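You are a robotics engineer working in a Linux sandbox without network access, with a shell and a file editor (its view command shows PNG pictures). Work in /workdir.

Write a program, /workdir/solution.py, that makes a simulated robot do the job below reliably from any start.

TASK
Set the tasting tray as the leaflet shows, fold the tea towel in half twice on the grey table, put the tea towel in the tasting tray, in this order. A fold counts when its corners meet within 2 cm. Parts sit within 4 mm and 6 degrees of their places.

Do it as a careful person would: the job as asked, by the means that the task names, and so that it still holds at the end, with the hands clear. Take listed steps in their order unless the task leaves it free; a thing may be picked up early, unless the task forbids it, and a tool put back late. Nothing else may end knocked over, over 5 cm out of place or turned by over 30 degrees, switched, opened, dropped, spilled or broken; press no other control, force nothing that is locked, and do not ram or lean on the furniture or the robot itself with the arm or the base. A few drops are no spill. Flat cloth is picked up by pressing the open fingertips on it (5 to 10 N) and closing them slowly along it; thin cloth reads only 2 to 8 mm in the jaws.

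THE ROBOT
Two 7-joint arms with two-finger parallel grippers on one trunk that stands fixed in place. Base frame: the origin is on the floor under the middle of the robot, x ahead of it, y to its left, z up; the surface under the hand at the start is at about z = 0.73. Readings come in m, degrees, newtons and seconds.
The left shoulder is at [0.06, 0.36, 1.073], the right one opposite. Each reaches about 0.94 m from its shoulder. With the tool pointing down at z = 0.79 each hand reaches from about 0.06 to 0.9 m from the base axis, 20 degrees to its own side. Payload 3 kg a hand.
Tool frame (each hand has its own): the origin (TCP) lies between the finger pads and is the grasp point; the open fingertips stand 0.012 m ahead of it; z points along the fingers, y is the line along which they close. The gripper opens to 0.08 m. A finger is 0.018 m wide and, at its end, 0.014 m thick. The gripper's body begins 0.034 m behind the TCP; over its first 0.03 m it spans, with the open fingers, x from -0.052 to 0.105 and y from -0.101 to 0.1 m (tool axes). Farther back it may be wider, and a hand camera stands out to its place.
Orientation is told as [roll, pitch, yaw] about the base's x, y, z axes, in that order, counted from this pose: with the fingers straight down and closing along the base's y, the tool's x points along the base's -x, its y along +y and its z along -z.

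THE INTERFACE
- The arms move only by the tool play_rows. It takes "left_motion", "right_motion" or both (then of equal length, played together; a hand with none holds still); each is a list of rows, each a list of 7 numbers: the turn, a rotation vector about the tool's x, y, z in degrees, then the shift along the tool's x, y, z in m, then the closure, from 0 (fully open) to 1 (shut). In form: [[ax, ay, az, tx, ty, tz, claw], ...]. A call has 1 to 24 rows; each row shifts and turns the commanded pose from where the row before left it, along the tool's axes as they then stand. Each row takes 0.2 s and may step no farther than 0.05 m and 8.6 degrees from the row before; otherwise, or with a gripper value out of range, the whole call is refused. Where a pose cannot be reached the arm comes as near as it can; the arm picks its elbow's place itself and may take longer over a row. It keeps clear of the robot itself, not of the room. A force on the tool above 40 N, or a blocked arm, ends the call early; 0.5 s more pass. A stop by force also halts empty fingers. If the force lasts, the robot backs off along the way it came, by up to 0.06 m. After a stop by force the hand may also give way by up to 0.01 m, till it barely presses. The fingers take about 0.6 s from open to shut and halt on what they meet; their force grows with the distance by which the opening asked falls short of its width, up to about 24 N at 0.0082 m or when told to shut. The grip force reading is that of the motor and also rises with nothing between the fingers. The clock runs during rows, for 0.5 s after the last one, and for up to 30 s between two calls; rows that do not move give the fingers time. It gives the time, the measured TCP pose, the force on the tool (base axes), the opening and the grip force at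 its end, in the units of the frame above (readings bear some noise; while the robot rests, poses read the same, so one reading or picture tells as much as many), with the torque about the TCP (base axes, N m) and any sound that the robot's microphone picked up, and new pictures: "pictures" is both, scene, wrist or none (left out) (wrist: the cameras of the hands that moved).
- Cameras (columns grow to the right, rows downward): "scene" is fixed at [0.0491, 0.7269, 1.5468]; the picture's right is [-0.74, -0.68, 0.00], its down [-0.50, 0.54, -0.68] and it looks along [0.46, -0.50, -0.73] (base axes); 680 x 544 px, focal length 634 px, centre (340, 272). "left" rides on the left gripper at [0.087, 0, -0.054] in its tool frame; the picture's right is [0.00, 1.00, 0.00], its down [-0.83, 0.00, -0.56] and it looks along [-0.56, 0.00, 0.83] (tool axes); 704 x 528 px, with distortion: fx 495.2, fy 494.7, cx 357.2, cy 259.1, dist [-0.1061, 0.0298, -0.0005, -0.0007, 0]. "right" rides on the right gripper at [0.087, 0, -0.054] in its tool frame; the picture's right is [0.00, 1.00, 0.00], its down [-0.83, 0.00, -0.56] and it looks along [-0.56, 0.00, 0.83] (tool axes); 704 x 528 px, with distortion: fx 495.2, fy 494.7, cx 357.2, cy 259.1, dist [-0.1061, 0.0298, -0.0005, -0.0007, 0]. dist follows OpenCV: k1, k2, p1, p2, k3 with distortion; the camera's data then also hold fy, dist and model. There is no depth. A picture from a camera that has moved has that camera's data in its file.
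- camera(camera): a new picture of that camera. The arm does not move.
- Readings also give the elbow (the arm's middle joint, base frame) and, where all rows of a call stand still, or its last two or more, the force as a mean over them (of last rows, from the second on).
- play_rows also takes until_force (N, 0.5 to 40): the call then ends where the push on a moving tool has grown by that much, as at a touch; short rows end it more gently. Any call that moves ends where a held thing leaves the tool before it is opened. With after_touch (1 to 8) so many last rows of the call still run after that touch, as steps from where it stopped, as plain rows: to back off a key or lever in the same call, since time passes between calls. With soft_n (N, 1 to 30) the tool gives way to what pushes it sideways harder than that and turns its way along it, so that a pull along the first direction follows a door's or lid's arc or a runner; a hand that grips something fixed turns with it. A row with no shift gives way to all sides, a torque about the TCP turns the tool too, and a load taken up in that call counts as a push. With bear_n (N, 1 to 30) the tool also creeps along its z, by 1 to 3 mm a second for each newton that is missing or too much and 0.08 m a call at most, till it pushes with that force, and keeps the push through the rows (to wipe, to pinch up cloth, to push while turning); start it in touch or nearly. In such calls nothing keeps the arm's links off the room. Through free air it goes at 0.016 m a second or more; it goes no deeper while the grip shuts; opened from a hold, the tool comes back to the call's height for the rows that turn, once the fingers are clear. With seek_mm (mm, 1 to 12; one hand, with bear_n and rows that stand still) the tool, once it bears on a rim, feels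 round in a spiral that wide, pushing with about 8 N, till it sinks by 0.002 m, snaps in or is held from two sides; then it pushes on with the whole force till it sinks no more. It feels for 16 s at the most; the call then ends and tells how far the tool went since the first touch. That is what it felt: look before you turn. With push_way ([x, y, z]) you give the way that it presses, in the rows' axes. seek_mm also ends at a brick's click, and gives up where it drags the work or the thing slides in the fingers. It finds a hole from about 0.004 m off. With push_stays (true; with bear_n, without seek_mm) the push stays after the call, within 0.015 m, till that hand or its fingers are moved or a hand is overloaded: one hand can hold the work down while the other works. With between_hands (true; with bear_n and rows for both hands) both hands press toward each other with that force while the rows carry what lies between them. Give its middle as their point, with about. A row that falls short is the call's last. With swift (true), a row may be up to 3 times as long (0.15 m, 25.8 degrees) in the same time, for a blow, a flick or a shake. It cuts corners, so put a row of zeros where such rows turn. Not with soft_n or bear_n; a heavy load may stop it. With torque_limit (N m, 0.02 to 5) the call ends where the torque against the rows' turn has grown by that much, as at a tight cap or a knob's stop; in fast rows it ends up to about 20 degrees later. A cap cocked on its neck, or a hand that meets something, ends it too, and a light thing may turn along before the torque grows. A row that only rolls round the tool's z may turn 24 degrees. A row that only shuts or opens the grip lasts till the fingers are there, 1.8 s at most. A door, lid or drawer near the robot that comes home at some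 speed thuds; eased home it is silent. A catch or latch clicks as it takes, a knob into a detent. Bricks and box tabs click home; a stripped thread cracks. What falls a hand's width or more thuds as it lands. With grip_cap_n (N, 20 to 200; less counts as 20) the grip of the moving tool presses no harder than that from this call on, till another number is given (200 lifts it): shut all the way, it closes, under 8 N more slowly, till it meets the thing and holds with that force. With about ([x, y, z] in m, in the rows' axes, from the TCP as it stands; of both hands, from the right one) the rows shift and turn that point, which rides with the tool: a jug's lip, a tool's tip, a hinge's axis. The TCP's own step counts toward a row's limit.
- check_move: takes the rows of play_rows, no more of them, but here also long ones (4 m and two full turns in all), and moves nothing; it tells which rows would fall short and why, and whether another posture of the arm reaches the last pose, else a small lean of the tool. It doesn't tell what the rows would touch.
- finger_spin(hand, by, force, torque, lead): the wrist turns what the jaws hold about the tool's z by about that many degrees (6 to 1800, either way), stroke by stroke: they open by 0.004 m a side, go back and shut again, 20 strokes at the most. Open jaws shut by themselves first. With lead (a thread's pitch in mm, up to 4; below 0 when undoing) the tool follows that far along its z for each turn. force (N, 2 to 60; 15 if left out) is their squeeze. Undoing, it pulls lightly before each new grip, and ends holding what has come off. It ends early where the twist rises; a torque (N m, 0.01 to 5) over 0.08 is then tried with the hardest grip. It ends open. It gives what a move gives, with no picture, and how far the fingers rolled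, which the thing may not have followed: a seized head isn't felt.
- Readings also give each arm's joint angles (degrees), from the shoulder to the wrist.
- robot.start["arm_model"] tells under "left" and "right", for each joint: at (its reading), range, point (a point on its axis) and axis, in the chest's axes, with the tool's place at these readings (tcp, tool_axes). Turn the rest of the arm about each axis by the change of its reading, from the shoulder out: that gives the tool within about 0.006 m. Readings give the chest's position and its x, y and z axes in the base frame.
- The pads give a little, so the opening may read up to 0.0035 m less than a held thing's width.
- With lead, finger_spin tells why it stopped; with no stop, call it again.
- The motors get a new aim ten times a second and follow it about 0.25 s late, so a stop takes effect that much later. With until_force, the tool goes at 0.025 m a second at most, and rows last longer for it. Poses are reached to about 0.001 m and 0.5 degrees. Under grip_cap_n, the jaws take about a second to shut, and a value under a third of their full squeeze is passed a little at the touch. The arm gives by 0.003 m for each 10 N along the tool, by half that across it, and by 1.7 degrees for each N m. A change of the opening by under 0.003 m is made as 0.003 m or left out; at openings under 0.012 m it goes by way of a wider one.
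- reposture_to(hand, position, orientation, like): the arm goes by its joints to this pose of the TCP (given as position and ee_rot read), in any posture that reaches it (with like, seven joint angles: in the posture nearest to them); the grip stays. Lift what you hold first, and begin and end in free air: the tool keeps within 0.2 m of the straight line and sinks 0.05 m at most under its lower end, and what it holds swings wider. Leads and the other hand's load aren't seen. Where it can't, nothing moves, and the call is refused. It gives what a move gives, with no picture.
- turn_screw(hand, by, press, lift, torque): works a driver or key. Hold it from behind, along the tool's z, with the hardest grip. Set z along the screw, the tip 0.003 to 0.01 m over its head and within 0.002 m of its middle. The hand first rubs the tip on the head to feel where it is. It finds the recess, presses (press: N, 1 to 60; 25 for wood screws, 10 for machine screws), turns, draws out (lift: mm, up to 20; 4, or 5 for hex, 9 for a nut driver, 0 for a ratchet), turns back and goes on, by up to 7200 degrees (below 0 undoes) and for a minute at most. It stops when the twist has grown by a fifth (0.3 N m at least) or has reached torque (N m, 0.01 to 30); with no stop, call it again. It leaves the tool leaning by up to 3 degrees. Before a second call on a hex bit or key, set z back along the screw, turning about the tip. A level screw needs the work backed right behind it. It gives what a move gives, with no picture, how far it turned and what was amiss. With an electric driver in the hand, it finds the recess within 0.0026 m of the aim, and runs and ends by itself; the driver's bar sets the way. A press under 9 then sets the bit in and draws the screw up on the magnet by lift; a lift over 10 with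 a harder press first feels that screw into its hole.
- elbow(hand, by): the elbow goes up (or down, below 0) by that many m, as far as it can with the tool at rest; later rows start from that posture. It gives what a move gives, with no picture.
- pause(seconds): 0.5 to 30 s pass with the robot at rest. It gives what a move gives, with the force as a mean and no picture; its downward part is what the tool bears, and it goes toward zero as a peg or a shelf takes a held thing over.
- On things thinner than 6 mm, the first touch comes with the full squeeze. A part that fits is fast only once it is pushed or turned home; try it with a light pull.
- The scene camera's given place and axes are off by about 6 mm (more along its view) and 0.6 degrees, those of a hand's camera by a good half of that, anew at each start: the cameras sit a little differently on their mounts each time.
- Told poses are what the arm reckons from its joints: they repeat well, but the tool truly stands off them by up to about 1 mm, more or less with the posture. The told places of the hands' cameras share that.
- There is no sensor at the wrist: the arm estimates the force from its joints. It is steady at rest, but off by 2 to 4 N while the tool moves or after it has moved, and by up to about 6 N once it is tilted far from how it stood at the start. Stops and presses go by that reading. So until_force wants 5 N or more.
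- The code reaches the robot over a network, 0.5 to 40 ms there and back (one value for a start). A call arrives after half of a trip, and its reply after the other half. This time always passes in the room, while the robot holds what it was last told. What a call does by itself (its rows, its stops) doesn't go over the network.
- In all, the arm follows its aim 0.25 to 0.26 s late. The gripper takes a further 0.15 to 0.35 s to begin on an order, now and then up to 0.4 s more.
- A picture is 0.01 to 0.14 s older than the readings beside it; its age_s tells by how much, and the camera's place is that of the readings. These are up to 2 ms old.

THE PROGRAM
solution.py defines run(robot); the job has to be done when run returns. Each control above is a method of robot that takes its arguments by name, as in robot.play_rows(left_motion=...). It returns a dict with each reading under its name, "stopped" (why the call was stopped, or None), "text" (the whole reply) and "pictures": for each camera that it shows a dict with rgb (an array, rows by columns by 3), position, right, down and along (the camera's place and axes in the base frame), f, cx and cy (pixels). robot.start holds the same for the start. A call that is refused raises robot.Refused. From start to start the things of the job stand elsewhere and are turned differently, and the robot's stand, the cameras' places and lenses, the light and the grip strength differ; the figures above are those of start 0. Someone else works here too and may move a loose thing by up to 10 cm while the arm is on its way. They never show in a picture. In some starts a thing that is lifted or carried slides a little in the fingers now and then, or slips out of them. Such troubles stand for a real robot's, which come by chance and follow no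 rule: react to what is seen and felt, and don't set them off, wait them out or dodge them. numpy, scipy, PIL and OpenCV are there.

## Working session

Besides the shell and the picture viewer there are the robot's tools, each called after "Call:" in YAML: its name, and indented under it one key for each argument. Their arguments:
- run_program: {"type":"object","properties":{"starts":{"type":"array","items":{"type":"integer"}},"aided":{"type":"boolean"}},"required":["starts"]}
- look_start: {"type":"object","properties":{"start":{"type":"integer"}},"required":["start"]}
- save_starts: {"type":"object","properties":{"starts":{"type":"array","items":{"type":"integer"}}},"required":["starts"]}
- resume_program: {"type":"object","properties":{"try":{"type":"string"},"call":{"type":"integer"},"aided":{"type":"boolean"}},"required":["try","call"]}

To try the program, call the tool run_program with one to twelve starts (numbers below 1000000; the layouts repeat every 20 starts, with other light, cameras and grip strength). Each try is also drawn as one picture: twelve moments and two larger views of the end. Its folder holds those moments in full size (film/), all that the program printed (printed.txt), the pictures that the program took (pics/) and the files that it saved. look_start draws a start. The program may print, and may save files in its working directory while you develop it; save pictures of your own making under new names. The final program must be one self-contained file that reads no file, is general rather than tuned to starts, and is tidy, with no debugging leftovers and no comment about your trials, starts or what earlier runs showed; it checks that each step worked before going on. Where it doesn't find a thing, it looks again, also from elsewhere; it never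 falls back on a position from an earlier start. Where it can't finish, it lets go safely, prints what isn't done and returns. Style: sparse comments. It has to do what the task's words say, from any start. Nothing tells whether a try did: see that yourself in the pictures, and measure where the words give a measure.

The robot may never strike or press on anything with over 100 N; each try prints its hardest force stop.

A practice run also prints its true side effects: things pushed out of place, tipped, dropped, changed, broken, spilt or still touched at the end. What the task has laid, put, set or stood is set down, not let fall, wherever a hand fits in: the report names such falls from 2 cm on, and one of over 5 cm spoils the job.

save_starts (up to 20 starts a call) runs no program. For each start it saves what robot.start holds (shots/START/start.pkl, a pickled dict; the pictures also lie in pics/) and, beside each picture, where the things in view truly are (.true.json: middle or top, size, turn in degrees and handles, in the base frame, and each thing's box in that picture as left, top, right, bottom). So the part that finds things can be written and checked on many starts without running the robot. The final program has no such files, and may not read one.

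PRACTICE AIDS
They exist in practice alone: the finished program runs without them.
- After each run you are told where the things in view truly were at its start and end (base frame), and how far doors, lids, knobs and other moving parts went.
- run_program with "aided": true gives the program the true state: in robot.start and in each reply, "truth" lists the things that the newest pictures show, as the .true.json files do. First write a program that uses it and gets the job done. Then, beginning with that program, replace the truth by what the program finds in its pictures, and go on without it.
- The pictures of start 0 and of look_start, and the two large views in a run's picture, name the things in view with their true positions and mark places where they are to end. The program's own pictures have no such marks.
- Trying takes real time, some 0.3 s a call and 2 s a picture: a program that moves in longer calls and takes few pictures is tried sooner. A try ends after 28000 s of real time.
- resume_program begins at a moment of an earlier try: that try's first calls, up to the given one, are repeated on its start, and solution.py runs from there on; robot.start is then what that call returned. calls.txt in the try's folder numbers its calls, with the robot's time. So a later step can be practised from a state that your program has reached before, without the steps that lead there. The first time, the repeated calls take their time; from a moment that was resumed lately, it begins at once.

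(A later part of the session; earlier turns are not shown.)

View /workdir/view/a.png

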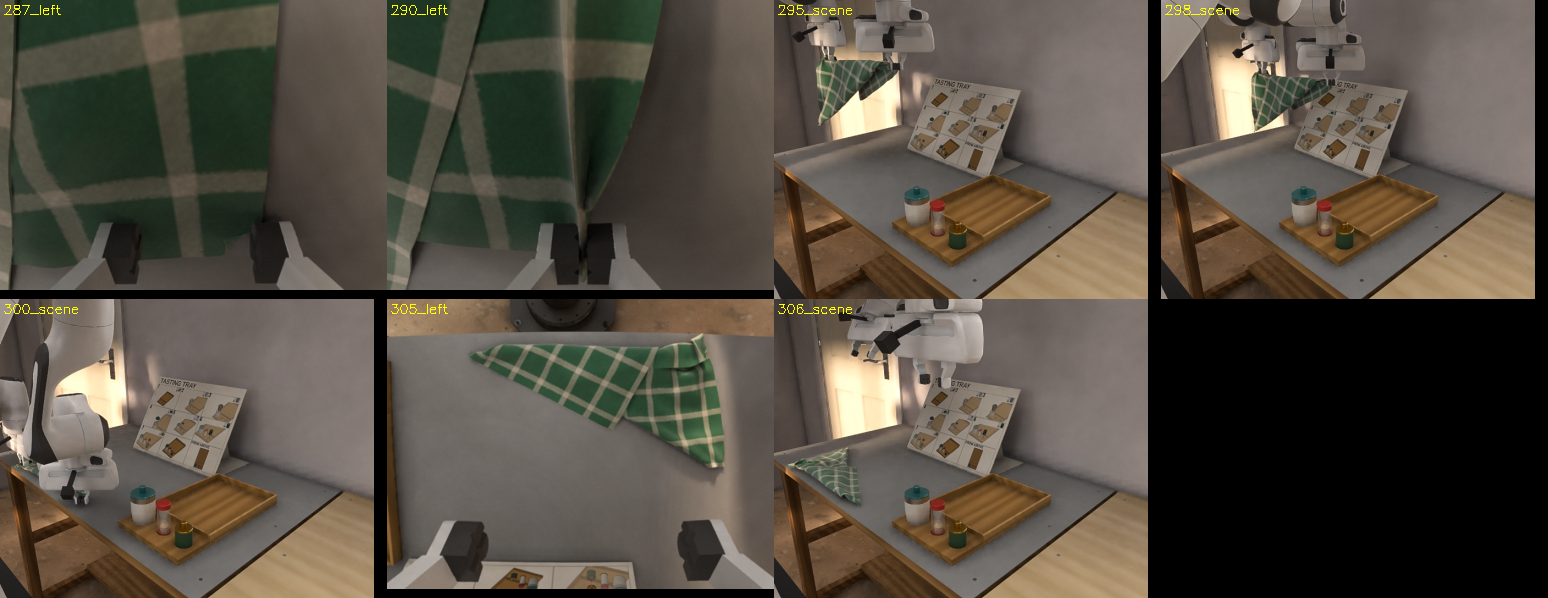

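```bash
cd /workdir; ls; wc -l src/* dev/*.py; cat mk
```

```text
__pycache__
bak
dev
mk
pics
runs
shots
solution.py
src
start0
view
    74 src/00_head.py
   147 src/10_view.py
   261 src/20_parts.py
   275 src/30_arms.py
   360 src/40_tray.py
    53 dev/core.py
    34 dev/dbg.py
    17 dev/e1.py
    24 dev/e2.py
    26 dev/e3.py
    38 dev/e4.py
    42 dev/e5.py
    10 dev/e6.py
     6 dev/ed.py
  1117 dev/lib.py
    34 dev/load.py
    27 dev/mkstates.py
    14 dev/mont.py
    10 dev/pics.py
    15 dev/r1.py
    19 dev/states.py
    17 dev/t1.py
    22 dev/t2.py
    22 dev/t3.py
    27 dev/t4.py
    35 dev/vis0.py
    17 dev/x1.py
    26 dev/xc.py
  2769 total
#!/bin/bash
# usage: ./mk [extra files]  -> solution.py ; lib.py holds the sources without extras
cd /workdir; cat src/*.py > dev/lib.py; cat src/*.py "$@" > solution.py; python3 -m py_compile solution.py
```

```bash
cd /workdir; cat src/00_head.py src/10_view.py
```

```text
"""Set the tasting tray, fold the tea towel in half twice and put it in the tray."""
from dataclasses import dataclass

import cv2
import numpy as np
from scipy import ndimage
from scipy.optimize import least_squares
from scipy.spatial.transform import Rotation

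TABLE = 0.73
HANDS = ("left", "right")
SHOULDER = {"left": np.array([0.06, 0.36, 1.073]), "right": np.array([0.06, -0.36, 1.073])}
PARK = {"left": np.array([0.42, 0.45, 1.1]), "right": np.array([0.42, -0.42, 1.1])}
LENS = np.array([0.087, 0.0, -0.054])
LENS_AXIS = np.array([-0.56, 0.0, 0.83])
UP = np.array([0.0, 0.0, 1.0])


class Trouble(Exception):
    """A step did not work; it may be tried again."""


def unit(v):
    v = np.asarray(v, float)
    return v / max(np.linalg.norm(v), 1e-9)


def dist(a, b):
    return float(np.linalg.norm(np.asarray(a)[:2] - np.asarray(b)[:2]))


def at(xy, height=0.0):
    """The point at this height over the table."""
    return np.array([xy[0], xy[1], TABLE + height])


def heading(v):
    return float(np.degrees(np.arctan2(v[1], v[0])))


def way(degrees):
    return np.array([np.cos(np.radians(degrees)), np.sin(np.radians(degrees))])


def wrap(degrees):
    return (degrees + 180) % 360 - 180


def spin(degrees):
    return Rotation.from_euler("z", degrees, degrees=True).as_matrix()


def tool(yaw=0.0, pitch=0.0, roll=0.0):
    return Rotation.from_euler("xyz", [roll, pitch, yaw], degrees=True).as_matrix() @ np.diag([-1.0, 1.0, -1.0])


def frame(point, axes):
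    return np.r_[np.c_[axes, point], [[0, 0, 0, 1]]]


def carried(matrix, points):
    return points @ matrix[:3, :3].T + matrix[:3, 3]


def ramp(value, low, high):
    return np.clip((value - low) / (high - low), 0, 1)


def block(x, y, z, step=0.008):
    """Points that fill a box."""
    axes = [np.linspace(a, b, int(np.ceil(abs(b - a) / step)) + 1) for a, b in (x, y, z)]
    return np.stack(np.meshgrid(*axes), -1).reshape(-1, 3)


# ---------------------------------------------------------------- pictures

def sample(image, uv):
    shape = uv.shape[:-1]
    flat = uv.reshape(-1, 2).astype(np.float32)
    grid = np.pad(flat, ((0, -len(flat) % 1024), (0, 0))).reshape(-1, 1024, 2)
    out = cv2.remap(image, grid, None, cv2.INTER_LINEAR, borderMode=cv2.BORDER_REPLICATE)
    return out.reshape(-1, *image.shape[2:])[:len(flat)].reshape(shape + image.shape[2:])


def camera_frame(picture):
    axes = np.array([picture["right"], picture["down"], picture["along"]], float).T
    return frame(np.array(picture["position"], float), Rotation.from_matrix(axes).as_matrix())


class View:
    """A hand camera's picture. `lens` is the camera's told frame on the tool; `mount` corrects it (shift, turn)."""

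    def __init__(self, picture, lens, width, mount):
        told = camera_frame(picture)
        self.hand = told @ np.linalg.inv(lens)
        self.told_place, self.told_axes, self.mount = told[:3, 3], told[:3, :3], mount
        self.rgb = picture["rgb"].astype(np.float32)
        self.focal = np.array([picture["f"], picture.get("fy", picture["f"])])
        self.centre = np.array([picture["cx"], picture["cy"]])
        self.warp = np.array(picture.get("dist", np.zeros(5)), float)
        self.log = np.log(cv2.GaussianBlur(self.rgb, (0, 0), 0.8) + 8)
        self.free = np.zeros(self.rgb.shape[:2], np.float32)
        self.free[2:-2, 2:-2] = 1
        for side in (-1, 1):
            pad = block((-0.012, 0.012), (width / 2 - 0.003, width / 2 + 0.018), (-0.008, 0.015), 1)
            root = block((-0.014, 0.014), (width / 2 + 0.004, width / 2 + 0.03), (-0.02, -0.012), 1)
            corners = self.project(carried(self.hand, np.r_[pad, root] * [1, side, 1]), True)
            cv2.fillConvexPoly(self.free, cv2.convexHull(corners.astype(np.int32)), 0)

    def pose(self, mount=None):
        mount = self.mount if mount is None else mount
        return (self.told_place + self.told_axes @ mount[:3],
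                self.told_axes @ Rotation.from_rotvec(mount[3:]).as_matrix())

    @property
    def place(self):
        return self.pose()[0]

    def project(self, points, far_off=False):
        place, axes = self.pose()
        q = (points - place) @ axes
        depth = np.maximum(q[..., 2], 1e-4)
        x, y = q[..., 0] / depth, q[..., 1] / depth
        r2 = x * x + y * y
        k1, k2, p1, p2, k3 = self.warp
        gain = 1 + r2 * (k1 + r2 * (k2 + r2 * k3))
        uv = np.stack([x * gain + 2 * p1 * x * y + p2 * (r2 + 2 * x * x),
                       y * gain + p1 * (r2 + 2 * y * y) + 2 * p2 * x * y], -1) * self.focal + self.centre
        return np.clip(uv, -2e3, 3e3) if far_off else np.where(r2[..., None] < 2, uv, -50.0)

    def sees(self, points):
        return sample(self.free, self.project(points)) > 0.99

    def rays(self, uv):
        matrix = np.array([[self.focal[0], 0, self.centre[0]], [0, self.focal[1], self.centre[1]], [0, 0, 1]])
        flat = cv2.undistortPoints(np.asarray(uv, float).reshape(-1, 1, 2), matrix, self.warp).reshape(-1, 2)
        return np.c_[flat, np.ones(len(flat))] @ self.pose()[1].T

    def chart(self, grid, height=0.0):
        """The picture laid on a level plane, and where it is valid."""
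        points = grid.points(height)
        uv = self.project(points)
        fineness = grid.cell * self.focal[0] / np.linalg.norm(points.mean((0, 1)) - self.place)
        return sample(cv2.GaussianBlur(self.rgb, (0, 0), max(0.5, 0.4 * fineness)), uv), sample(self.free, uv) > 0.99


class Grid:
    """A level raster; rows run along x and columns along y."""

    def __init__(self, low, high, cell):
        self.low, self.cell = np.array(low[:2], float), cell
        self.shape = tuple(int(n) + 1 for n in (np.array(high[:2]) - self.low) / cell)

    @classmethod
    def around(cls, middle, reach, cell):
        return cls(np.array(middle[:2]) - reach, np.array(middle[:2]) + reach, cell)

    def points(self, height=0.0):
        xy = self.xy(np.moveaxis(np.indices(self.shape), 0, -1))
        return np.dstack([xy, np.full(self.shape, TABLE + height)])

    def xy(self, index):
        return self.low + np.asarray(index) * self.cell

    def index(self, xy):
        return (np.asarray(xy)[..., :2] - self.low) / self.cell

    def read(self, image, xy):
        return sample(image.astype(np.float32), self.index(xy)[..., ::-1])


def blur(image, sigma):
    return cv2.GaussianBlur(image.astype(np.float32), (0, 0), sigma)


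def slopes(image):
    return cv2.Sobel(image, -1, 0, 1, scale=0.125), cv2.Sobel(image, -1, 1, 0, scale=0.125)


def edge_field(log, valid, spread):
    """Edge direction as a doubled angle, of length near 1 on a clear edge."""
    a, b = slopes(log)
    aa, bb, ab = (blur(v.sum(2), spread) for v in (a * a, b * b, a * b))
    floor = 2.5 * np.median((aa + bb)[valid]) + 3e-4 if valid.any() else 1.0
    gain = cv2.erode(valid.astype(np.float32), np.ones((5, 5))) / (aa + bb + floor)
    return ((aa - bb) * gain).astype(np.float32), (2 * ab * gain).astype(np.float32)


def hues(rgb):
    """Red against green and blue against green, as log ratios."""
    log = np.log(rgb + 4)
    return log[..., 0] - log[..., 1], log[..., 2] - log[..., 1]


def ring_score(field, radii, cell):
    """For each cell, the share of these circles round it that runs along edges."""
    size = int(max(radii) / cell) + 3
    i, j = np.mgrid[-size:size + 1, -size:size + 1]
    r, angle = np.hypot(i, j), 2 * np.arctan2(j, i)
    band = sum(np.exp(-0.5 * ((r - radius / cell) / 0.6) ** 2) for radius in radii)
    band /= band.sum()
    return sum(cv2.filter2D(f, -1, (band * k).astype(np.float32), borderType=cv2.BORDER_CONSTANT)
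               for f, k in zip(field, (np.cos(angle), np.sin(angle))))


def ring_mean(image, inner, outer, cell):
    size = int(outer / cell) + 1
    r = np.hypot(*np.mgrid[-size:size + 1, -size:size + 1]) * cell
    band = ((r >= inner) & (r <= outer)).astype(np.float32)
    return cv2.filter2D(image.astype(np.float32), -1, band / band.sum())


def peaks(score, apart, count):
    score, found = score.copy(), []
    for _ in range(count):
        i, j = np.unravel_index(score.argmax(), score.shape)
        found.append((float(score[i, j]), (i, j)))
        cv2.circle(score, (int(j), int(i)), int(apart), -1, -1)
    return found
```

```bash
cd /workdir; cat src/30_arms.py; cat dev/dbg.py dev/r1.py dev/xc.py dev/x1.py; cat dev/mkstates.py
```

```text
# ---------------------------------------------------------------- the arms

def hand_points(width):
    """The hand with its camera, in the tool's axes."""
    tip = block((-0.009, 0.009), (width / 2, width / 2 + 0.014), (-0.005, 0.012))
    root = block((-0.012, 0.012), (width / 2 + 0.008, width / 2 + 0.026), (-0.034, -0.014))
    return np.r_[tip, root, tip * [1, -1, 1], root * [1, -1, 1],
                 block((-0.026, 0.026), (-0.103, 0.103), (-0.034, -0.034)),
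                 block((-0.03, 0.03), (-0.103, 0.103), (-0.11, -0.07), 0.04),
                 block((-0.053, -0.026), (-0.019, 0.019), (-0.08, -0.043), 0.013),
                 block((0.072, 0.112), (-0.016, 0.016), (-0.08, -0.044), 0.014),
                 block((0.03, 0.07), (0, 0), (-0.07, -0.07), 0.02),
                 block((-0.05, 0.05), (-0.05, 0.05), (-0.26, -0.11), 0.05)]


def strain(hand, point, axes):
    """0 where the arm stands easily, over 1 where it cannot stand."""
    reach = point - 0.207 * axes[:, 2] - SHOULDER[hand]
    outward = unit(reach - axes[:, 2] * (reach @ axes[:, 2]))
    span = np.linalg.norm(reach - 0.088 * outward)
    twist = np.degrees(np.arctan2(np.cross(-axes[:, 0], outward) @ axes[:, 2], -axes[:, 0] @ outward))
    inward = twist if hand == "right" else -twist
    return max(0.0, (0.29 - span) / 0.075, (span - 0.64) / 0.07, (-inward - 85) / 28, (inward - 120) / 50)


def between(a, b, t):
    turn = Rotation.from_matrix(a[1].T @ b[1]).as_rotvec()
    return a[0] + (b[0] - a[0]) * t, a[1] @ Rotation.from_rotvec(turn * t).as_matrix()


class Arms:
    def __init__(self, robot):
        self.robot, self.now = robot, robot.start
        self.opening = {h: 0.08 if self.width(h) > 0.07 else 0.0 for h in HANDS}
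        self.mount = {h: np.zeros(6) for h in HANDS}
        self.lens = {h: np.linalg.inv(frame(*self.pose(h))) @ camera_frame(self.now["pictures"][h]) for h in HANDS}

    def point(self, hand):
        return np.array(self.now[hand + "_position"], float)

    def axes(self, hand):
        roll, pitch, yaw = self.now[hand + "_ee_rot"]
        return tool(yaw, pitch, roll)

    def pose(self, hand):
        return self.point(hand), self.axes(hand)

    def width(self, hand):
        return self.now[hand + "_gripper_width"]

    def force(self, hand):
        return np.array(self.now[hand + "_contact_force"], float)

    def look(self, hand):
        picture = self.robot.camera(camera=hand)["pictures"][hand]
        return View(picture, self.lens[hand], self.width(hand), self.mount[hand])

    def play(self, rows, **options):
        """Play rows for each hand; returns why they stopped early, if they did."""
        for k in range(0, len(next(iter(rows.values()))), 24):
            motions = {hand + "_motion": some[k:k + 24] for hand, some in rows.items()}
            self.now = self.robot.play_rows(pictures="none", **motions, **options)
            if self.now["stopped"]:
                return self.now["stopped"]
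        return None

    def follow(self, paths, step=0.04, **options):
        """Lead each hand through its (point, axes) poses, in step with the other."""
        last = {hand: self.pose(hand) for hand in paths}
        rows = {hand: [] for hand in paths}
        for goals in zip(*paths.values()):
            legs = {hand: (last[hand], (np.asarray(p, float), axes)) for hand, (p, axes) in zip(paths, goals)}
            count = int(np.ceil(max(max(np.linalg.norm(b[0] - a[0]) / step, 1e-3,
                                        np.degrees(Rotation.from_matrix(a[1].T @ b[1]).magnitude()) / 8)
                                    for a, b in legs.values())))
            for hand, leg in legs.items():
                for k in range(count):
                    (p, axes), (q, turned) = between(*leg, k / count), between(*leg, (k + 1) / count)
                    turn = Rotation.from_matrix(axes.T @ turned).as_rotvec(degrees=True)
                    rows[hand].append([*turn.tolist(), *((q - p) @ axes).tolist(), 1 - self.opening[hand] / 0.08])
                last[hand] = leg[1]
        return self.play(rows, **options)

    def move(self, hand, point, axes=None, step=0.04, **options):
        return self.follow({hand: [(point, self.axes(hand) if axes is None else axes)]}, step, **options)

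    def shift(self, hands, by, step=0.04, **options):
        return self.follow({h: [(self.point(h) + by, self.axes(h))] for h in hands}, step, **options)

    def settle(self, hand, point, axes, step=0.02):
        for _ in range(3):
            stopped = self.move(hand, point, axes, step)
            if stopped or np.linalg.norm(self.point(hand) - point) < 0.0007:
                return stopped
        return None

    def grip(self, hands, opening, rows=1, **options):
        steps = {}
        for hand in hands:
            widths = np.linspace(min(self.width(hand), 0.08), opening, rows + 1)[1:]
            steps[hand] = [[0.0] * 6 + [float(np.clip(1 - w / 0.08, 0, 1))] for w in widths]
            self.opening[hand] = opening
        return self.play(steps, **options)

    def wait(self, seconds):
        self.now = self.robot.pause(seconds=seconds)

    def untangle(self, hand):
        """Near its limits an arm swings the elbow out and keeps it there; bring it back in free air."""
        joints = self.now[hand + "_joint angles"]
        if abs(joints[2]) > 60 or abs(joints[0]) > 90:
            try:
                self.now = self.robot.reposture_to(hand=hand, position=PARK[hand].tolist(), orientation=[0, 0, 0],
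                                                   like=[0, -20, 0, 140, 0, 60, 0])
            except self.robot.Refused:
                pass


class Bench:
    """What is known of the table, and how to move over it."""

    def __init__(self, robot):
        self.arms = Arms(robot)
        self.tray = None
        self.near_edge = None
        self.leaflet = None
        self.loose = {}
        self.seated = []

    def foot_of(self, part):
        return at(self.tray.pocket(part.pocket), part.seat) if part in self.seated else self.loose.get(part)

    def leaflet_x(self, y):
        return self.leaflet[0] + self.leaflet[1] * y

    def room(self, points, without=()):
        """The least gap between these points and the things on the table."""
        height, gaps = points[:, 2] - TABLE, [np.ones(len(points))]
        for part in LEAFLET_ORDER:
            foot = self.foot_of(part)
            if foot is not None and part not in without:
                gaps.append(np.maximum(np.linalg.norm(points[:, :2] - foot[:2], axis=1) - part.radius,
                                       points[:, 2] - foot[2] - part.height))
        if self.tray and "tray" not in without:
            local = self.tray.local(points)
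            gaps.append(np.maximum(self.tray.gap(points), height - np.where(local[:, 0] > 0.04, WALL, DECK)))
        if self.leaflet and self.tray:
            before = (self.leaflet_x(points[:, 1]) + 0.5 * height - points[:, 0]) * 0.89 - 0.004
            gaps.append(np.max([before, height - 0.27, 0.11 - self.tray.local(points)[:, 1]], axis=0))
        return float(np.min(gaps))

    def travel(self, hand, point, axes, load=None, without=(), margin=0.012, step=0.04):
        """Go up, across and down, as low as clears everything; it ends higher if there is no room."""
        arms = self.arms
        body = hand_points(max(arms.width(hand), arms.opening[hand]))
        body = body if load is None else np.r_[body, load]
        point = np.array(point, float)
        while self.room(body @ axes.T + point, without) < min(margin, 0.008) and point[2] < 1.12:
            point[2] += 0.004
        start, goal = arms.pose(hand), (point, axes)
        detours = [0.0] if load is None or dist(start[0], point) < 0.1 else [0.0, 0.05, 0.1]
        sideways = np.cross(UP, unit((point - start[0]) * [1, 1, 0])) * np.sign(start[0][1] - point[1])
        long_way = abs(heading(-start[1][:, 0]) - heading(-axes[:, 0])) > 180

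        def route(level, detour):
            a, b = ((np.r_[p[:2], max(p[2], level)], r) for p, r in (start, goal))
            if long_way:
                return [a, ((a[0] + b[0]) / 2, tool()), b]
            return [a] + [(p + detour * sideways, r) for p, r in (between(a, b, t) for t in (0.3, 0.8)) if detour] + [b]

        def clear(poses):
            for a, b in zip(poses, poses[1:]):
                turn = np.degrees(Rotation.from_matrix(a[1].T @ b[1]).magnitude())
                for t in np.linspace(0, 1, int(max(dist(a[0], b[0]) / 0.012, turn / 6)) + 2):
                    p, r = between(a, b, t)
                    if self.room(body @ r.T + p, without) <= margin:
                        return False
            return True

        routes = (route(level, d) for level in np.arange(min(start[0][2], point[2]), 1.12, 0.01) for d in detours)
        path = next(filter(clear, routes), route(1.12, 0.0))
        path = ([path[0]] * 2 if path[0][0][2] > start[0][2] + 0.002 else []) + path[1:]
        path += [path[-1], goal] if path[-1][0][2] > point[2] + 0.002 else []
        stopped = arms.follow({hand: path}, step)
        if stopped or np.linalg.norm(arms.point(hand) - point) > 0.012:
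            raise Trouble(f"the {hand} hand did not arrive ({stopped})")

    def park(self, hand):
        self.travel(hand, PARK[hand], tool())
        self.arms.untangle(hand)

    def viewpoint(self, hand, target, distance, yaw=0.0, pitch=30.0):
        """A pose with the target in the middle of the hand's picture."""
        def cost(pose, change):
            tight = ramp(self.room(hand_points(0.08) @ pose[1].T + pose[0]), 0.03, 0.0)
            return change + 3 * strain(hand, *pose) ** 2 + 9 * tight

        options = []
        for turn in (0, -20, 20):
            for lean in range(-15, 56, 5):
                axes = tool(yaw + turn, lean)
                pose = (target - axes @ (LENS + distance * LENS_AXIS), axes)
                options.append((cost(pose, abs(lean - pitch) / 30 + abs(turn) / 30), pose))
        return min(options, key=lambda o: o[0])[1]

    def look_at(self, hand, target, distance, yaw=0.0, pitch=30.0):
        self.arms.opening[hand] = 0.08
        self.travel(hand, *self.viewpoint(hand, target, distance, yaw, pitch), margin=0.025, step=0.048)
        return self.arms.look(hand)

    def find_tray(self):
        places = [(0.5, -0.33), (0.42, -0.42), (0.62, -0.3), (0.4, -0.15), (0.6, -0.55), (0.55, 0.0), (0.45, -0.65)]
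        for xy in ([self.tray.row] if self.tray else []) + places:
            view = self.look_at("right", at(xy), 0.48)
            score, tray = spot_tray(view, Grid.around(xy, 0.36, 0.001), self.seated)
            note("tray", round(score, 2), tray)
            if score > 0.5:
                self.tray = tray
                return view
        raise Trouble("the tray was not found")

    def note_borders(self, view):
        low = self.tray.spot(0, 0.12) - [0.22, 0]
        edge, leaflet = spot_borders(view, Grid(low, low + [0.7, 0.55], 0.001))
        self.near_edge, self.leaflet = edge or self.near_edge, leaflet or self.leaflet

    def calibrate(self, hand, views, marks_in, layout, slack):
        """Fit the camera's offset on its mount; marks_in(view) gives the points of the layout that a view shows."""
        mount = self.arms.mount[hand]
        counts = {}
        for depth in (0.0, -0.005, 0.005, -0.01, 0.01):
            mount[:] = [0, 0, depth, 0, 0, 0]
            counts[depth] = sum(len(marks_in(view)) for view in views)
            if counts[depth] >= 2.5 * len(views):
                break
        mount[2] = max(counts, key=counts.get)
        for _ in range(2):
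            marks = [marks_in(view) for view in views]
            if sum(len(m) > 1 for m in marks) < len(views) - 1:
                return False
            fitted, misfit = fit_mount(list(zip(views, marks)), mount, layout, slack)
            note("mount", hand, np.round(fitted * 1e3, 1), round(misfit, 2), [len(m) for m in marks], counts)
            if misfit > 1.5:
                return False
            mount[:] = fitted
        return True

    def calibrate_right(self):
        """On the tray's pockets."""
        for _ in range(3):
            views = [self.find_tray()]
            views += [self.look_at("right", at(self.tray.row, DECK), distance, yaw, 15)
                      for yaw, distance in ((75, 0.24), (-75, 0.24), (0, 0.2))]
            layout = {k: at(self.tray.pocket(k), DECK) for k in range(3)}
            if self.calibrate("right", views, lambda view: fit_pockets(view, self.tray)[1], layout, 0.05):
                self.tray = fit_pockets(views[-1], self.tray)[0] or self.tray
                return
        raise Trouble("the views of the tray do not agree")

    def calibrate_left(self):
        """On the loose parts, whose places the right hand's camera has given."""
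        self.park("right")
        known = {part: foot + UP * part.face[0][0] for part, foot in self.loose.items()}
        target = np.mean(sorted(known.values(), key=lambda p: dist(p, SHOULDER["left"]))[:3], axis=0)
        views = [self.look_at("left", target, distance, yaw, 15) for yaw, distance in ((0, 0.42), (-100, 0.27), (-30, 0.25))]

        def marks_in(view):
            feet = {part: fit_part(view, part, foot) for part, foot in self.loose.items() if view.sees(known[part])}
            return {part: foot + UP * part.face[0][0] for part, foot in feet.items()
                    if foot is not None and dist(foot, known[part]) < 0.025}

        self.calibrate("left", views, marks_in, known, 0.002)
        self.park("left")




import time as _time, pickle as _pickle
_log = open("log.txt", "w", buffering=1)
_trace = open("trace.txt", "w", buffering=1)
_t0 = _time.time()
_n = [0, 0.0]
np.set_printoptions(suppress=True, linewidth=200, legacy="1.25")
def note(*a):
    print("%4.0f %4.0f #%d" % (_time.time() - _t0, _n[1], _n[0]), *a, file=_log)
class Traced:
    def __init__(self, robot):
        self._r = robot; self.start = robot.start; self.Refused = robot.Refused; self.truth = {}
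        self._see(robot.start)
        try: _pickle.dump(Arms(robot).lens, open("lens.pkl", "wb"))
        except Exception: pass
    def _see(self, r):
        for t in r.get("truth") or []:
            if "centre" in t or t["name"] not in self.truth: self.truth[t["name"]] = t
    def __getattr__(self, name):
        f = getattr(self._r, name)
        def g(**k):
            r = f(**k); _n[0] += 1; self.last = r; _n[1] = r.get("time", _n[1]); self._see(r)
            s = "#%d %.1f %s " % (_n[0], _n[1], name)
            for h in ("left", "right"):
                if h + "_motion" in k:
                    m = np.array(k[h + "_motion"])
                    s += "%s[%d %s c%.2f] p%s r%s f%s w%.4f g%.0f " % (h[0].upper(), len(m), (m[:, 3:6].sum(0) * 1e3).round(1), m[-1, 6], np.array(r[h + "_position"]), np.array(r[h + "_ee_rot"]), np.array(r[h + "_contact_force"]), r[h + "_gripper_width"], r[h + "_grip_force"])
            s += str({a: b for a, b in k.items() if "motion" not in a and a != "pictures"}) + " " + str(r.get("stopped") or "")
            extra = [l for l in r.get("text", "").splitlines() if l.strip() and not l.startswith(("left_", "right_", "time", "chest", "stopped", "right joints", "left joints"))]
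            print(s, *([] if name == "camera" else extra), file=_trace)
            return r
        return g
TRUE = dict(zip([p.name for p in LEAFLET_ORDER], ['tasting cup', 'infuser basket', 'cup lid', 'sand timer', 'leaf caddy', 'caddy lid']))
def run(robot):
    bench = Bench(Traced(robot))
    try:
        bench.park("left")
        bench.calibrate_right()
        setter = TraySetter(bench)
        setter.survey(CUP)
        bench.calibrate_left()
        setter.run()
        view = bench.find_tray()
        bench.park("right")
        note("DONE", bench.near_edge, bench.leaflet)
        _pickle.dump((bench.tray.row, bench.tray.yaw, bench.near_edge, bench.leaflet, bench.arms.mount, _n[0]), open("state.pkl", "wb"))
    except Trouble as t:
        note("GAVE UP", t)
def touch(A, h, p, R, press=0.0012):
    A.move(h, at(p, 0.024), R, 0.02)
    A.move(h, at(p, 0.006), R, 0.002, until_force=8)
    z = A.point(h)[2]
    A.move(h, A.point(h) - press * UP, R)
    note("touch", h, round((z - TABLE) * 1e3, 1), A.point(h), A.force(h))
def pinch(b, h, p, R, opening=0.035, rows=2, pics=False, press=0.0012):
    A = b.arms
    A.opening[h] = opening
    b.travel(h, at(p, 0.07), R)
    touch(A, h, p, R, press)
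    if pics: A.look(h)
    A.grip([h], 0.0, rows)
    w = A.width(h)
    A.shift([h], 0.02 * UP, 0.004)
    if pics: A.look(h)
    note("pinch", h, w, A.width(h))
def drag(A, ends, run, low=0.02, step=0.03):
    return A.follow({h: [(at(A.point(h)[:2] + run, low), R)] for h, R in ends.items()}, step)
def stretch(A, h="left"):
    o = "right" if h == "left" else "left"
    d = unit(A.point(h) - A.point(o))
    s = A.move(h, A.point(o) + d * 0.5, step=0.005, until_force=6)
    L = np.linalg.norm(A.point(h) - A.point(o))
    note("stretch", round(L, 4), A.force(h), A.force(o), A.width(h), A.width(o), s)
    return L
def run(robot):
    b = restore(robot, "012_start10"); A = b.arms
    c = towel(b); near = b.near_edge[0]; yc = b.tray.row[1] + 0.33; xm = near + 0.2
    ym = yc + 0.12
    k = 1
    e, f = unit((c[2] - c[k]) * [1, 1, 0]), unit((c[0] - c[k]) * [1, 1, 0])
    pinch(b, "left", c[k] + 0.018 * e + 0.012 * f, tool(wrap(heading(e) + 90)), 0.045, pics=True, press=0.0022)
    if A.width("left") < 0.001: return
    A.shift(HANDS, 0.1 * UP)
    ends = {"left": tool(0), "right": tool(45)}
    A.follow({"left": [(at((xm, ym + 0.19), 0.36), tool(0))], "right": [(at((xm, ym - 0.19), 0.36), tool(45))]}, 0.03)
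    L = stretch(A); towel(b)
    A.shift(["left"], np.array([0, -0.008, 0]))
    A.shift(HANDS, np.array([0.17, 0, -0.06]), 0.03); towel(b)
    drag(A, ends, [-0.33, 0], 0.017); c = towel(b)
    A.grip(HANDS, 0.04); A.shift(HANDS, 0.08 * UP, 0.02); b.park("right")
    b.look_at("left", at((xm - 0.01, ym + 0.0)), 0.47); c = towel(b)
import pickle,glob,sys,re
out={}
for f in sorted(glob.glob('/workdir/runs/01[12]_start*/state.pkl')):
    row,yaw,near,leaf,mount,n=pickle.load(open(f,'rb'))
    run=f.split('/')[3]
    out[run]=(row.tolist(),float(yaw),tuple(map(float,near)),tuple(map(float,leaf)),{h:m.tolist() for h,m in mount.items()})
    print(run,n,row.round(3),round(near[0],3),round(leaf[0],3))
open('/workdir/dev/states.py','w').write('STATES = '+repr(out)+'''
def restore(robot, run):
    robot = Traced(robot)
    if not all(h in (robot.start.get("pictures") or {}) for h in HANDS):
        robot.start = dict(robot.start, pictures={h: robot.camera(camera=h)["pictures"][h] for h in HANDS})
    bench = Bench(robot)
    _pickle.dump(bench.arms.lens, open("lens.pkl", "wb"))
    row, yaw, bench.near_edge, bench.leaflet, mount = STATES[run]
    bench.tray, bench.seated = Tray(np.array(row), yaw), list(LEAFLET_ORDER)
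    for h in HANDS:
        bench.arms.mount[h][:] = mount[h]
        note("mount", h, np.round(bench.arms.mount[h] * 1e3, 1))
    return bench
def towel(bench, shot=True):
    if shot: bench.arms.robot.camera(camera="scene")
    t = bench.arms.robot.truth["tea towel"]
    c = np.array(t["own_corners"])
    note("  TOWEL", c.round(3).tolist(), t["lies_open"], {k: v for k, v in t.items() if k not in ("name", "own_corners", "lies_open", "corners", "box", "centre")})
    return c
''')
```

```bash
cd /workdir; cat src/20_parts.py
```

```text
# ---------------------------------------------------------------- the parts and the tray

DECK, FLOOR, WALL = 0.016, 0.006, 0.028
# Pockets, from the cup's to the caddy's: (place along their row, radius).
POCKETS = ((0.066, 0.0272), (-0.008, 0.0165), (-0.072, 0.020))


def is_red(r, b):
    return ramp(r, 0.4, 0.7) * ramp(b, -0.7, -0.45)


def is_teal(r, b):
    return ramp(-r, 0.15, 0.35) * ramp(b, -0.22, -0.1)


def is_brass(r, b):
    return ramp(-b, 0.65, 0.95) * ramp(r, 0.0, 0.12)


def is_green(r, b):
    return ramp(-r, 0.03, 0.15) * ramp(-b, 0.12, 0.25)


def is_grey(r, b):
    return ramp(np.hypot(r, b), 0.3, 0.18)


@dataclass(frozen=True)
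class Part:
    """A round part. Heights count from its foot; a circle is (height, radius)."""
    name: str
    colour: object
    height: float
    radius: float
    face: tuple      # circles seen whole from above
    sides: tuple     # circles of which only the near arc shows
    grip: float      # width where it is gripped
    tips: float      # how low the fingertips may reach
    pocket: int
    under: object    # the part that it rests on, if any
    seat: float      # its foot over the table when in place
    entry: float     # its foot over the table when it meets the rim


CUP = Part("cup", is_grey, 0.066, 0.0296, ((0.066, 0.0296), (0.066, 0.0261)), ((0.001, 0.0258),),
           0.058, 0.041, 0, None, FLOOR, DECK)
BASKET = Part("basket", is_grey, 0.055, 0.0296, ((0.055, 0.0296), (0.055, 0.026)), ((0.0405, 0.0296), (0.001, 0.0208)),
              0.058, 0.0422, 0, CUP, 0.030, 0.072)
CUP_LID = Part("cup lid", is_teal, 0.026, 0.0295, ((0.0095, 0.0294), (0.026, 0.0078)), (),
               0.015, 0.012, 0, BASKET, 0.078, 0.085)
TIMER = Part("sand timer", is_red, 0.084, 0.016, ((0.082, 0.0158),), ((0.072, 0.0157), (0.001, 0.0155)),
             0.031, 0.064, 1, None, FLOOR, DECK)
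CADDY = Part("caddy", is_green, 0.046, 0.0195, ((0.046, 0.0195), (0.046, 0.0168)), ((0.0005, 0.019),),
             0.0386, 0.026, 2, None, FLOOR, DECK)
CADDY_LID = Part("caddy lid", is_brass, 0.024, 0.0196, ((0.008, 0.0196), (0.024, 0.0058)), (),
                 0.013, 0.011, 2, CADDY, 0.045, 0.052)
LEAFLET_ORDER = (CUP, BASKET, CUP_LID, TIMER, CADDY, CADDY_LID)


@dataclass
class Tray:
    row: np.ndarray   # middle of the row of pockets
    yaw: float

    def spot(self, ahead, left):
        return self.row + ahead * way(self.yaw) + left * way(self.yaw + 90)

    def pocket(self, k):
        return self.spot(0, POCKETS[k][0])

    def local(self, points):
        return (np.asarray(points)[..., :2] - self.row) @ np.array([way(self.yaw), way(self.yaw + 90)]).T

    def gap(self, points):
        """Level distance from its outline, below 0 inside."""
        q = np.abs(self.local(points) - [0.137, 0]) - [0.185, 0.105]
        return np.linalg.norm(np.maximum(q, 0), axis=-1) + np.minimum(q.max(-1), 0)


def part_score(view, part, grid, foot=0.0):
    height, radius = part.face[0]
    rgb, valid = view.chart(grid, foot + height)
    ring = ring_score(edge_field(np.log(rgb + 8), valid, 0.8), [r for h, r in part.face if h == height], grid.cell)
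    tint = part.colour(*hues(blur(rgb, 1))) * valid
    return np.maximum(ring, 0) * ramp(ring_mean(tint, 0, radius - 0.001, grid.cell), 0.25, 0.7)


def spot_part(view, part, grid, foot=0.0, count=3):
    """Likely places of a standing part, best first: (score, xy)."""
    return [(s, grid.xy(k)) for s, k in peaks(part_score(view, part, grid, foot), part.radius / grid.cell, count)]


def spot_tray(view, grid, seated=()):
    """The tray by its three pockets, or by the parts that sit in them: (score, tray)."""
    rgb, valid = view.chart(grid, DECK)
    field = edge_field(np.log(rgb + 8), valid, 0.8)
    r, b = hues(rgb)
    wood = ramp(r, 0.08, 0.18) * ramp(-b, 0.25, 0.4)
    rings = [np.maximum(ring_score(field, [radius], grid.cell), 0) * ring_mean(wood, radius, radius + 0.008, grid.cell)
             for _, radius in POCKETS]
    for k, part in {part.pocket: part for part in seated}.items():
        rings[k] = np.maximum(rings[k], part_score(view, part, grid, part.seat))
    best = (0.0, None)
    yaws = np.arange(-180, 180, 0.5)
    along = np.stack([way(y + 90) for y in yaws])
    near = [blur(cv2.dilate(ring.astype(np.float32), np.ones((5, 5))), 1.5) for ring in rings]
    for score, index in peaks(rings[0], 0.02 / grid.cell, 4):
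        rows = grid.xy(index) - POCKETS[0][0] * along
        total = np.cbrt(score * np.prod([grid.read(near[k], rows + POCKETS[k][0] * along) for k in (1, 2)], axis=0))
        k = total.argmax()
        if total[k] > best[0]:
            best = (float(total[k]), Tray(rows[k], float(yaws[k])))
    return best


def outline(circles, towards=None, arc=180, count=64):
    """Points and tangents of circles round the z axis, within `arc` degrees of a heading."""
    angle = np.radians((towards or 0) + np.linspace(-arc, arc, int(count * arc / 180) + 8, endpoint=False))
    radial = np.c_[np.cos(angle), np.sin(angle), 0 * angle]
    points = [radial * r + UP * h for h, r in circles]
    return np.reshape(points, (-1, 3)), np.tile(np.cross(UP, radial), (len(circles), 1))


def posed(points, pose):
    """A pose is the foot's place and a rotation vector."""
    return Rotation.from_rotvec(pose[3:]).apply(points) + pose[:3]


def fit_outline(view, points, tangents, place, start, slack, held=False):
    """Fit an outline to the edges. place(parameters) gives its pose; returns the parameters and the share that fits."""
    start, slack = np.array(start, float), np.array(slack, float)
    values, share = start, 0.0
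    for reach in (0.002, 0.0012, 0.0008):
        pose = place(values)
        uv = view.project(posed(points, pose))
        along = view.project(posed(points + 0.0005 * tangents, pose)) - uv
        normal = along[:, ::-1] * [1, -1] / (np.linalg.norm(along, axis=1)[:, None] + 1e-9)
        span = max(reach * view.focal[0] / np.linalg.norm(pose[:3] - view.place), 2.0)
        steps = np.linspace(-span, span, 25)
        profile = sample(view.log, uv[:, None] + normal[:, None] * steps[:, None])
        slope = np.linalg.norm(np.gradient(profile, steps, axis=1), axis=2)
        k = (slope * np.exp(-0.25 * (steps / span) ** 2)).argmax(1)
        shown = (uv > 2).all(1) & (uv < np.array(view.free.shape[::-1]) - 3).all(1)
        if not held:
            shown &= sample(view.free, uv) > 0.99
        good = shown & (k > 0) & (k < 24) & (slope.max(1) > 0.025)
        if good.sum() < 12:
            return values, 0.0
        edge = (uv + normal * steps[k][:, None])[good]

        def misfit(v):
            off = ((view.project(posed(points[good], place(v))) - edge) * normal[good]).sum(1)
            return np.r_[off / 0.6, (v - start) / slack]

        fit = least_squares(misfit, values, loss="soft_l1", x_scale=slack, max_nfev=15)
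        values = fit.x
        share = (np.abs(fit.fun[:good.sum()]) < 2.5).sum() / max(shown.sum(), 0.6 * len(points))
    return values, float(share)


def fit_level(view, circles, foot, sides=(), give=1e-5):
    """Refine the foot of something round and upright; `give` is how far its height may be off."""
    whole, near = outline(circles), outline(sides, heading(view.place - foot), 55)
    points, tangents = (np.r_[a, b] for a, b in zip(whole, near))
    return fit_outline(view, points, tangents, lambda v: np.r_[v, 0, 0, 0], foot, [0.01, 0.01, give])


def fit_pockets(view, tray):
    """The tray as this picture shows it, and the middles of the pockets that were seen."""
    _, guess = max((spot_tray(view, Grid.around(tray.row, 0.16, 0.001)), (0.45, tray)), key=lambda s: s[0])
    seen = {}
    for k, (_, radius) in enumerate(POCKETS):
        if view.sees(at(guess.pocket(k), DECK)):
            foot, share = fit_level(view, [(DECK, radius)], at(guess.pocket(k)))
            if share > 0.6:
                seen[k] = foot + UP * DECK
    if len(seen) < 2:
        return None, seen
    first, last = min(seen), max(seen)
    yaw = heading(seen[first] - seen[last]) - 90
    return Tray(np.mean([p[:2] - POCKETS[k][0] * way(yaw + 90) for k, p in seen.items()], 0), yaw), seen


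def fit_part(view, part, foot, reach=0.045):
    """The foot of the part near this place and at its height, or None."""
    score, xy = spot_part(view, part, Grid.around(foot, reach, 0.0007), foot[2] - TABLE, 1)[0]
    found, share = fit_level(view, part.face, np.r_[xy, foot[2]], give=0.003)
    ray = found + UP * part.face[0][0] - view.place
    return found + ray * (foot[2] - found[2]) / ray[2] if score > 0.22 and share > 0.5 else None


def whiteness(view, part, foot):
    """How much lighter the part's rim is than the grey round it, as a log ratio."""
    grid = Grid.around(foot, 0.07, 0.001)
    rgb, valid = view.chart(grid, foot[2] - TABLE + part.height)
    light, r = np.log(rgb.mean(2) + 4), np.linalg.norm(grid.points()[..., :2] - foot[:2], axis=2)
    table = (r > 0.036) & valid & (is_grey(*hues(rgb)) > 0.5)
    return np.median(light[np.abs(r - 0.0278) < 0.001]) - np.median(light[table]) if table.any() else 1.0


def locate(views, part, foot):
    """The foot of a standing part from two views, its height included, or None."""
    rise = UP * part.face[0][0]
    for reach in (0.045, 0.035):
        feet = [fit_part(view, part, foot, reach) for view in views]
        if any(f is None for f in feet):
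            return None
        rays = [unit(f + rise - view.place) for f, view in zip(feet, views)]
        across = [np.eye(3) - np.outer(ray, ray) for ray in rays]
        foot = np.linalg.solve(sum(across), sum(a @ view.place for a, view in zip(across, views))) - rise
    return foot if TABLE - 0.004 < foot[2] < TABLE + 0.1 else None


def fit_mount(sightings, mount, layout, slack):
    """The camera's offset on its mount that makes the views agree on a rigid layout of marks, placed within `slack`."""
    bearings = [(view, key, (p - view.place) @ view.pose()[1]) for view, seen in sightings for key, p in seen.items()]
    middle = np.mean(list(layout.values()), axis=0)

    def misfit(v):
        errors = []
        for view, key, bearing in bearings:
            place, axes = view.pose(v[:6])
            q = (spin(np.degrees(v[8])) @ (layout[key] - middle) + middle + [v[6], v[7], 0] - place) @ axes
            errors.append((q[:2] - bearing[:2] * q[2] / bearing[2]) / (0.0002 + 0.0007 * q[2]))
        return np.r_[np.ravel(errors), v[:3] / 0.004, v[3:6] / 0.007, v[6:8] / slack, v[8] / (5 * slack)]

    fit = least_squares(misfit, np.r_[mount, 0, 0, 0], loss="soft_l1", x_scale=1e-3)
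    return fit.x[:6], float(np.median(np.abs(fit.fun[:2 * len(bearings)])))


def straight_edge(evidence, grid, least):
    """The best line running about along y: (x at y = 0, slope), or None."""
    rows, columns = np.nonzero(evidence > 0.1)
    xy, weight = grid.xy(np.c_[rows, columns]), evidence[rows, columns] * grid.cell
    best = (least, None)
    for slope in np.tan(np.radians(np.arange(-30, 30.1, 0.4))):
        bins = np.round((xy[:, 0] - slope * xy[:, 1] + 1) / grid.cell).astype(int)
        votes = np.convolve(np.bincount(bins, weight, 3), np.ones(3), "same")
        if votes.max() > best[0]:
            best = (votes.max(), (votes.argmax() * grid.cell - 1, slope))
    return best[1]


def spot_borders(view, grid):
    """The table's near edge and the leaflet's foot."""
    rgb, valid = view.chart(grid)
    log, valid = np.log(rgb + 8), cv2.erode(valid.astype(np.uint8), np.ones((15, 5)))
    step = slopes(log)[0]
    crest = np.linalg.norm(step, axis=2)
    crest = ramp(crest, 0.03, 0.07) * (crest >= ndimage.maximum_filter1d(crest, 5, axis=0)) * valid
    soft = blur(log, 1.2)
    before, after, well_before = (np.roll(soft, n, 0) for n in (4, -4, 7))
    grey_before, grey_after = (is_grey(*hues(np.exp(v) - 8)) for v in (before, after))
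    paler = ramp(after.mean(2) - np.maximum(before, well_before).mean(2), 0.08, 0.2)
    plain = np.roll(ramp(blur(np.linalg.norm(slopes(soft), axis=0).mean(2), 6), 0.012, 0.007), -25, 0)
    edge = straight_edge(crest * grey_after * plain * ramp(np.linalg.norm(after - before, axis=2), 0.1, 0.2), grid, 0.12)
    x, y, _ = np.moveaxis(grid.points(), -1, 0)
    behind = x > edge[0] + edge[1] * y + 0.15 if edge else True
    return edge, straight_edge(crest * grey_before * grey_after * paler * behind, grid, 0.14)
```

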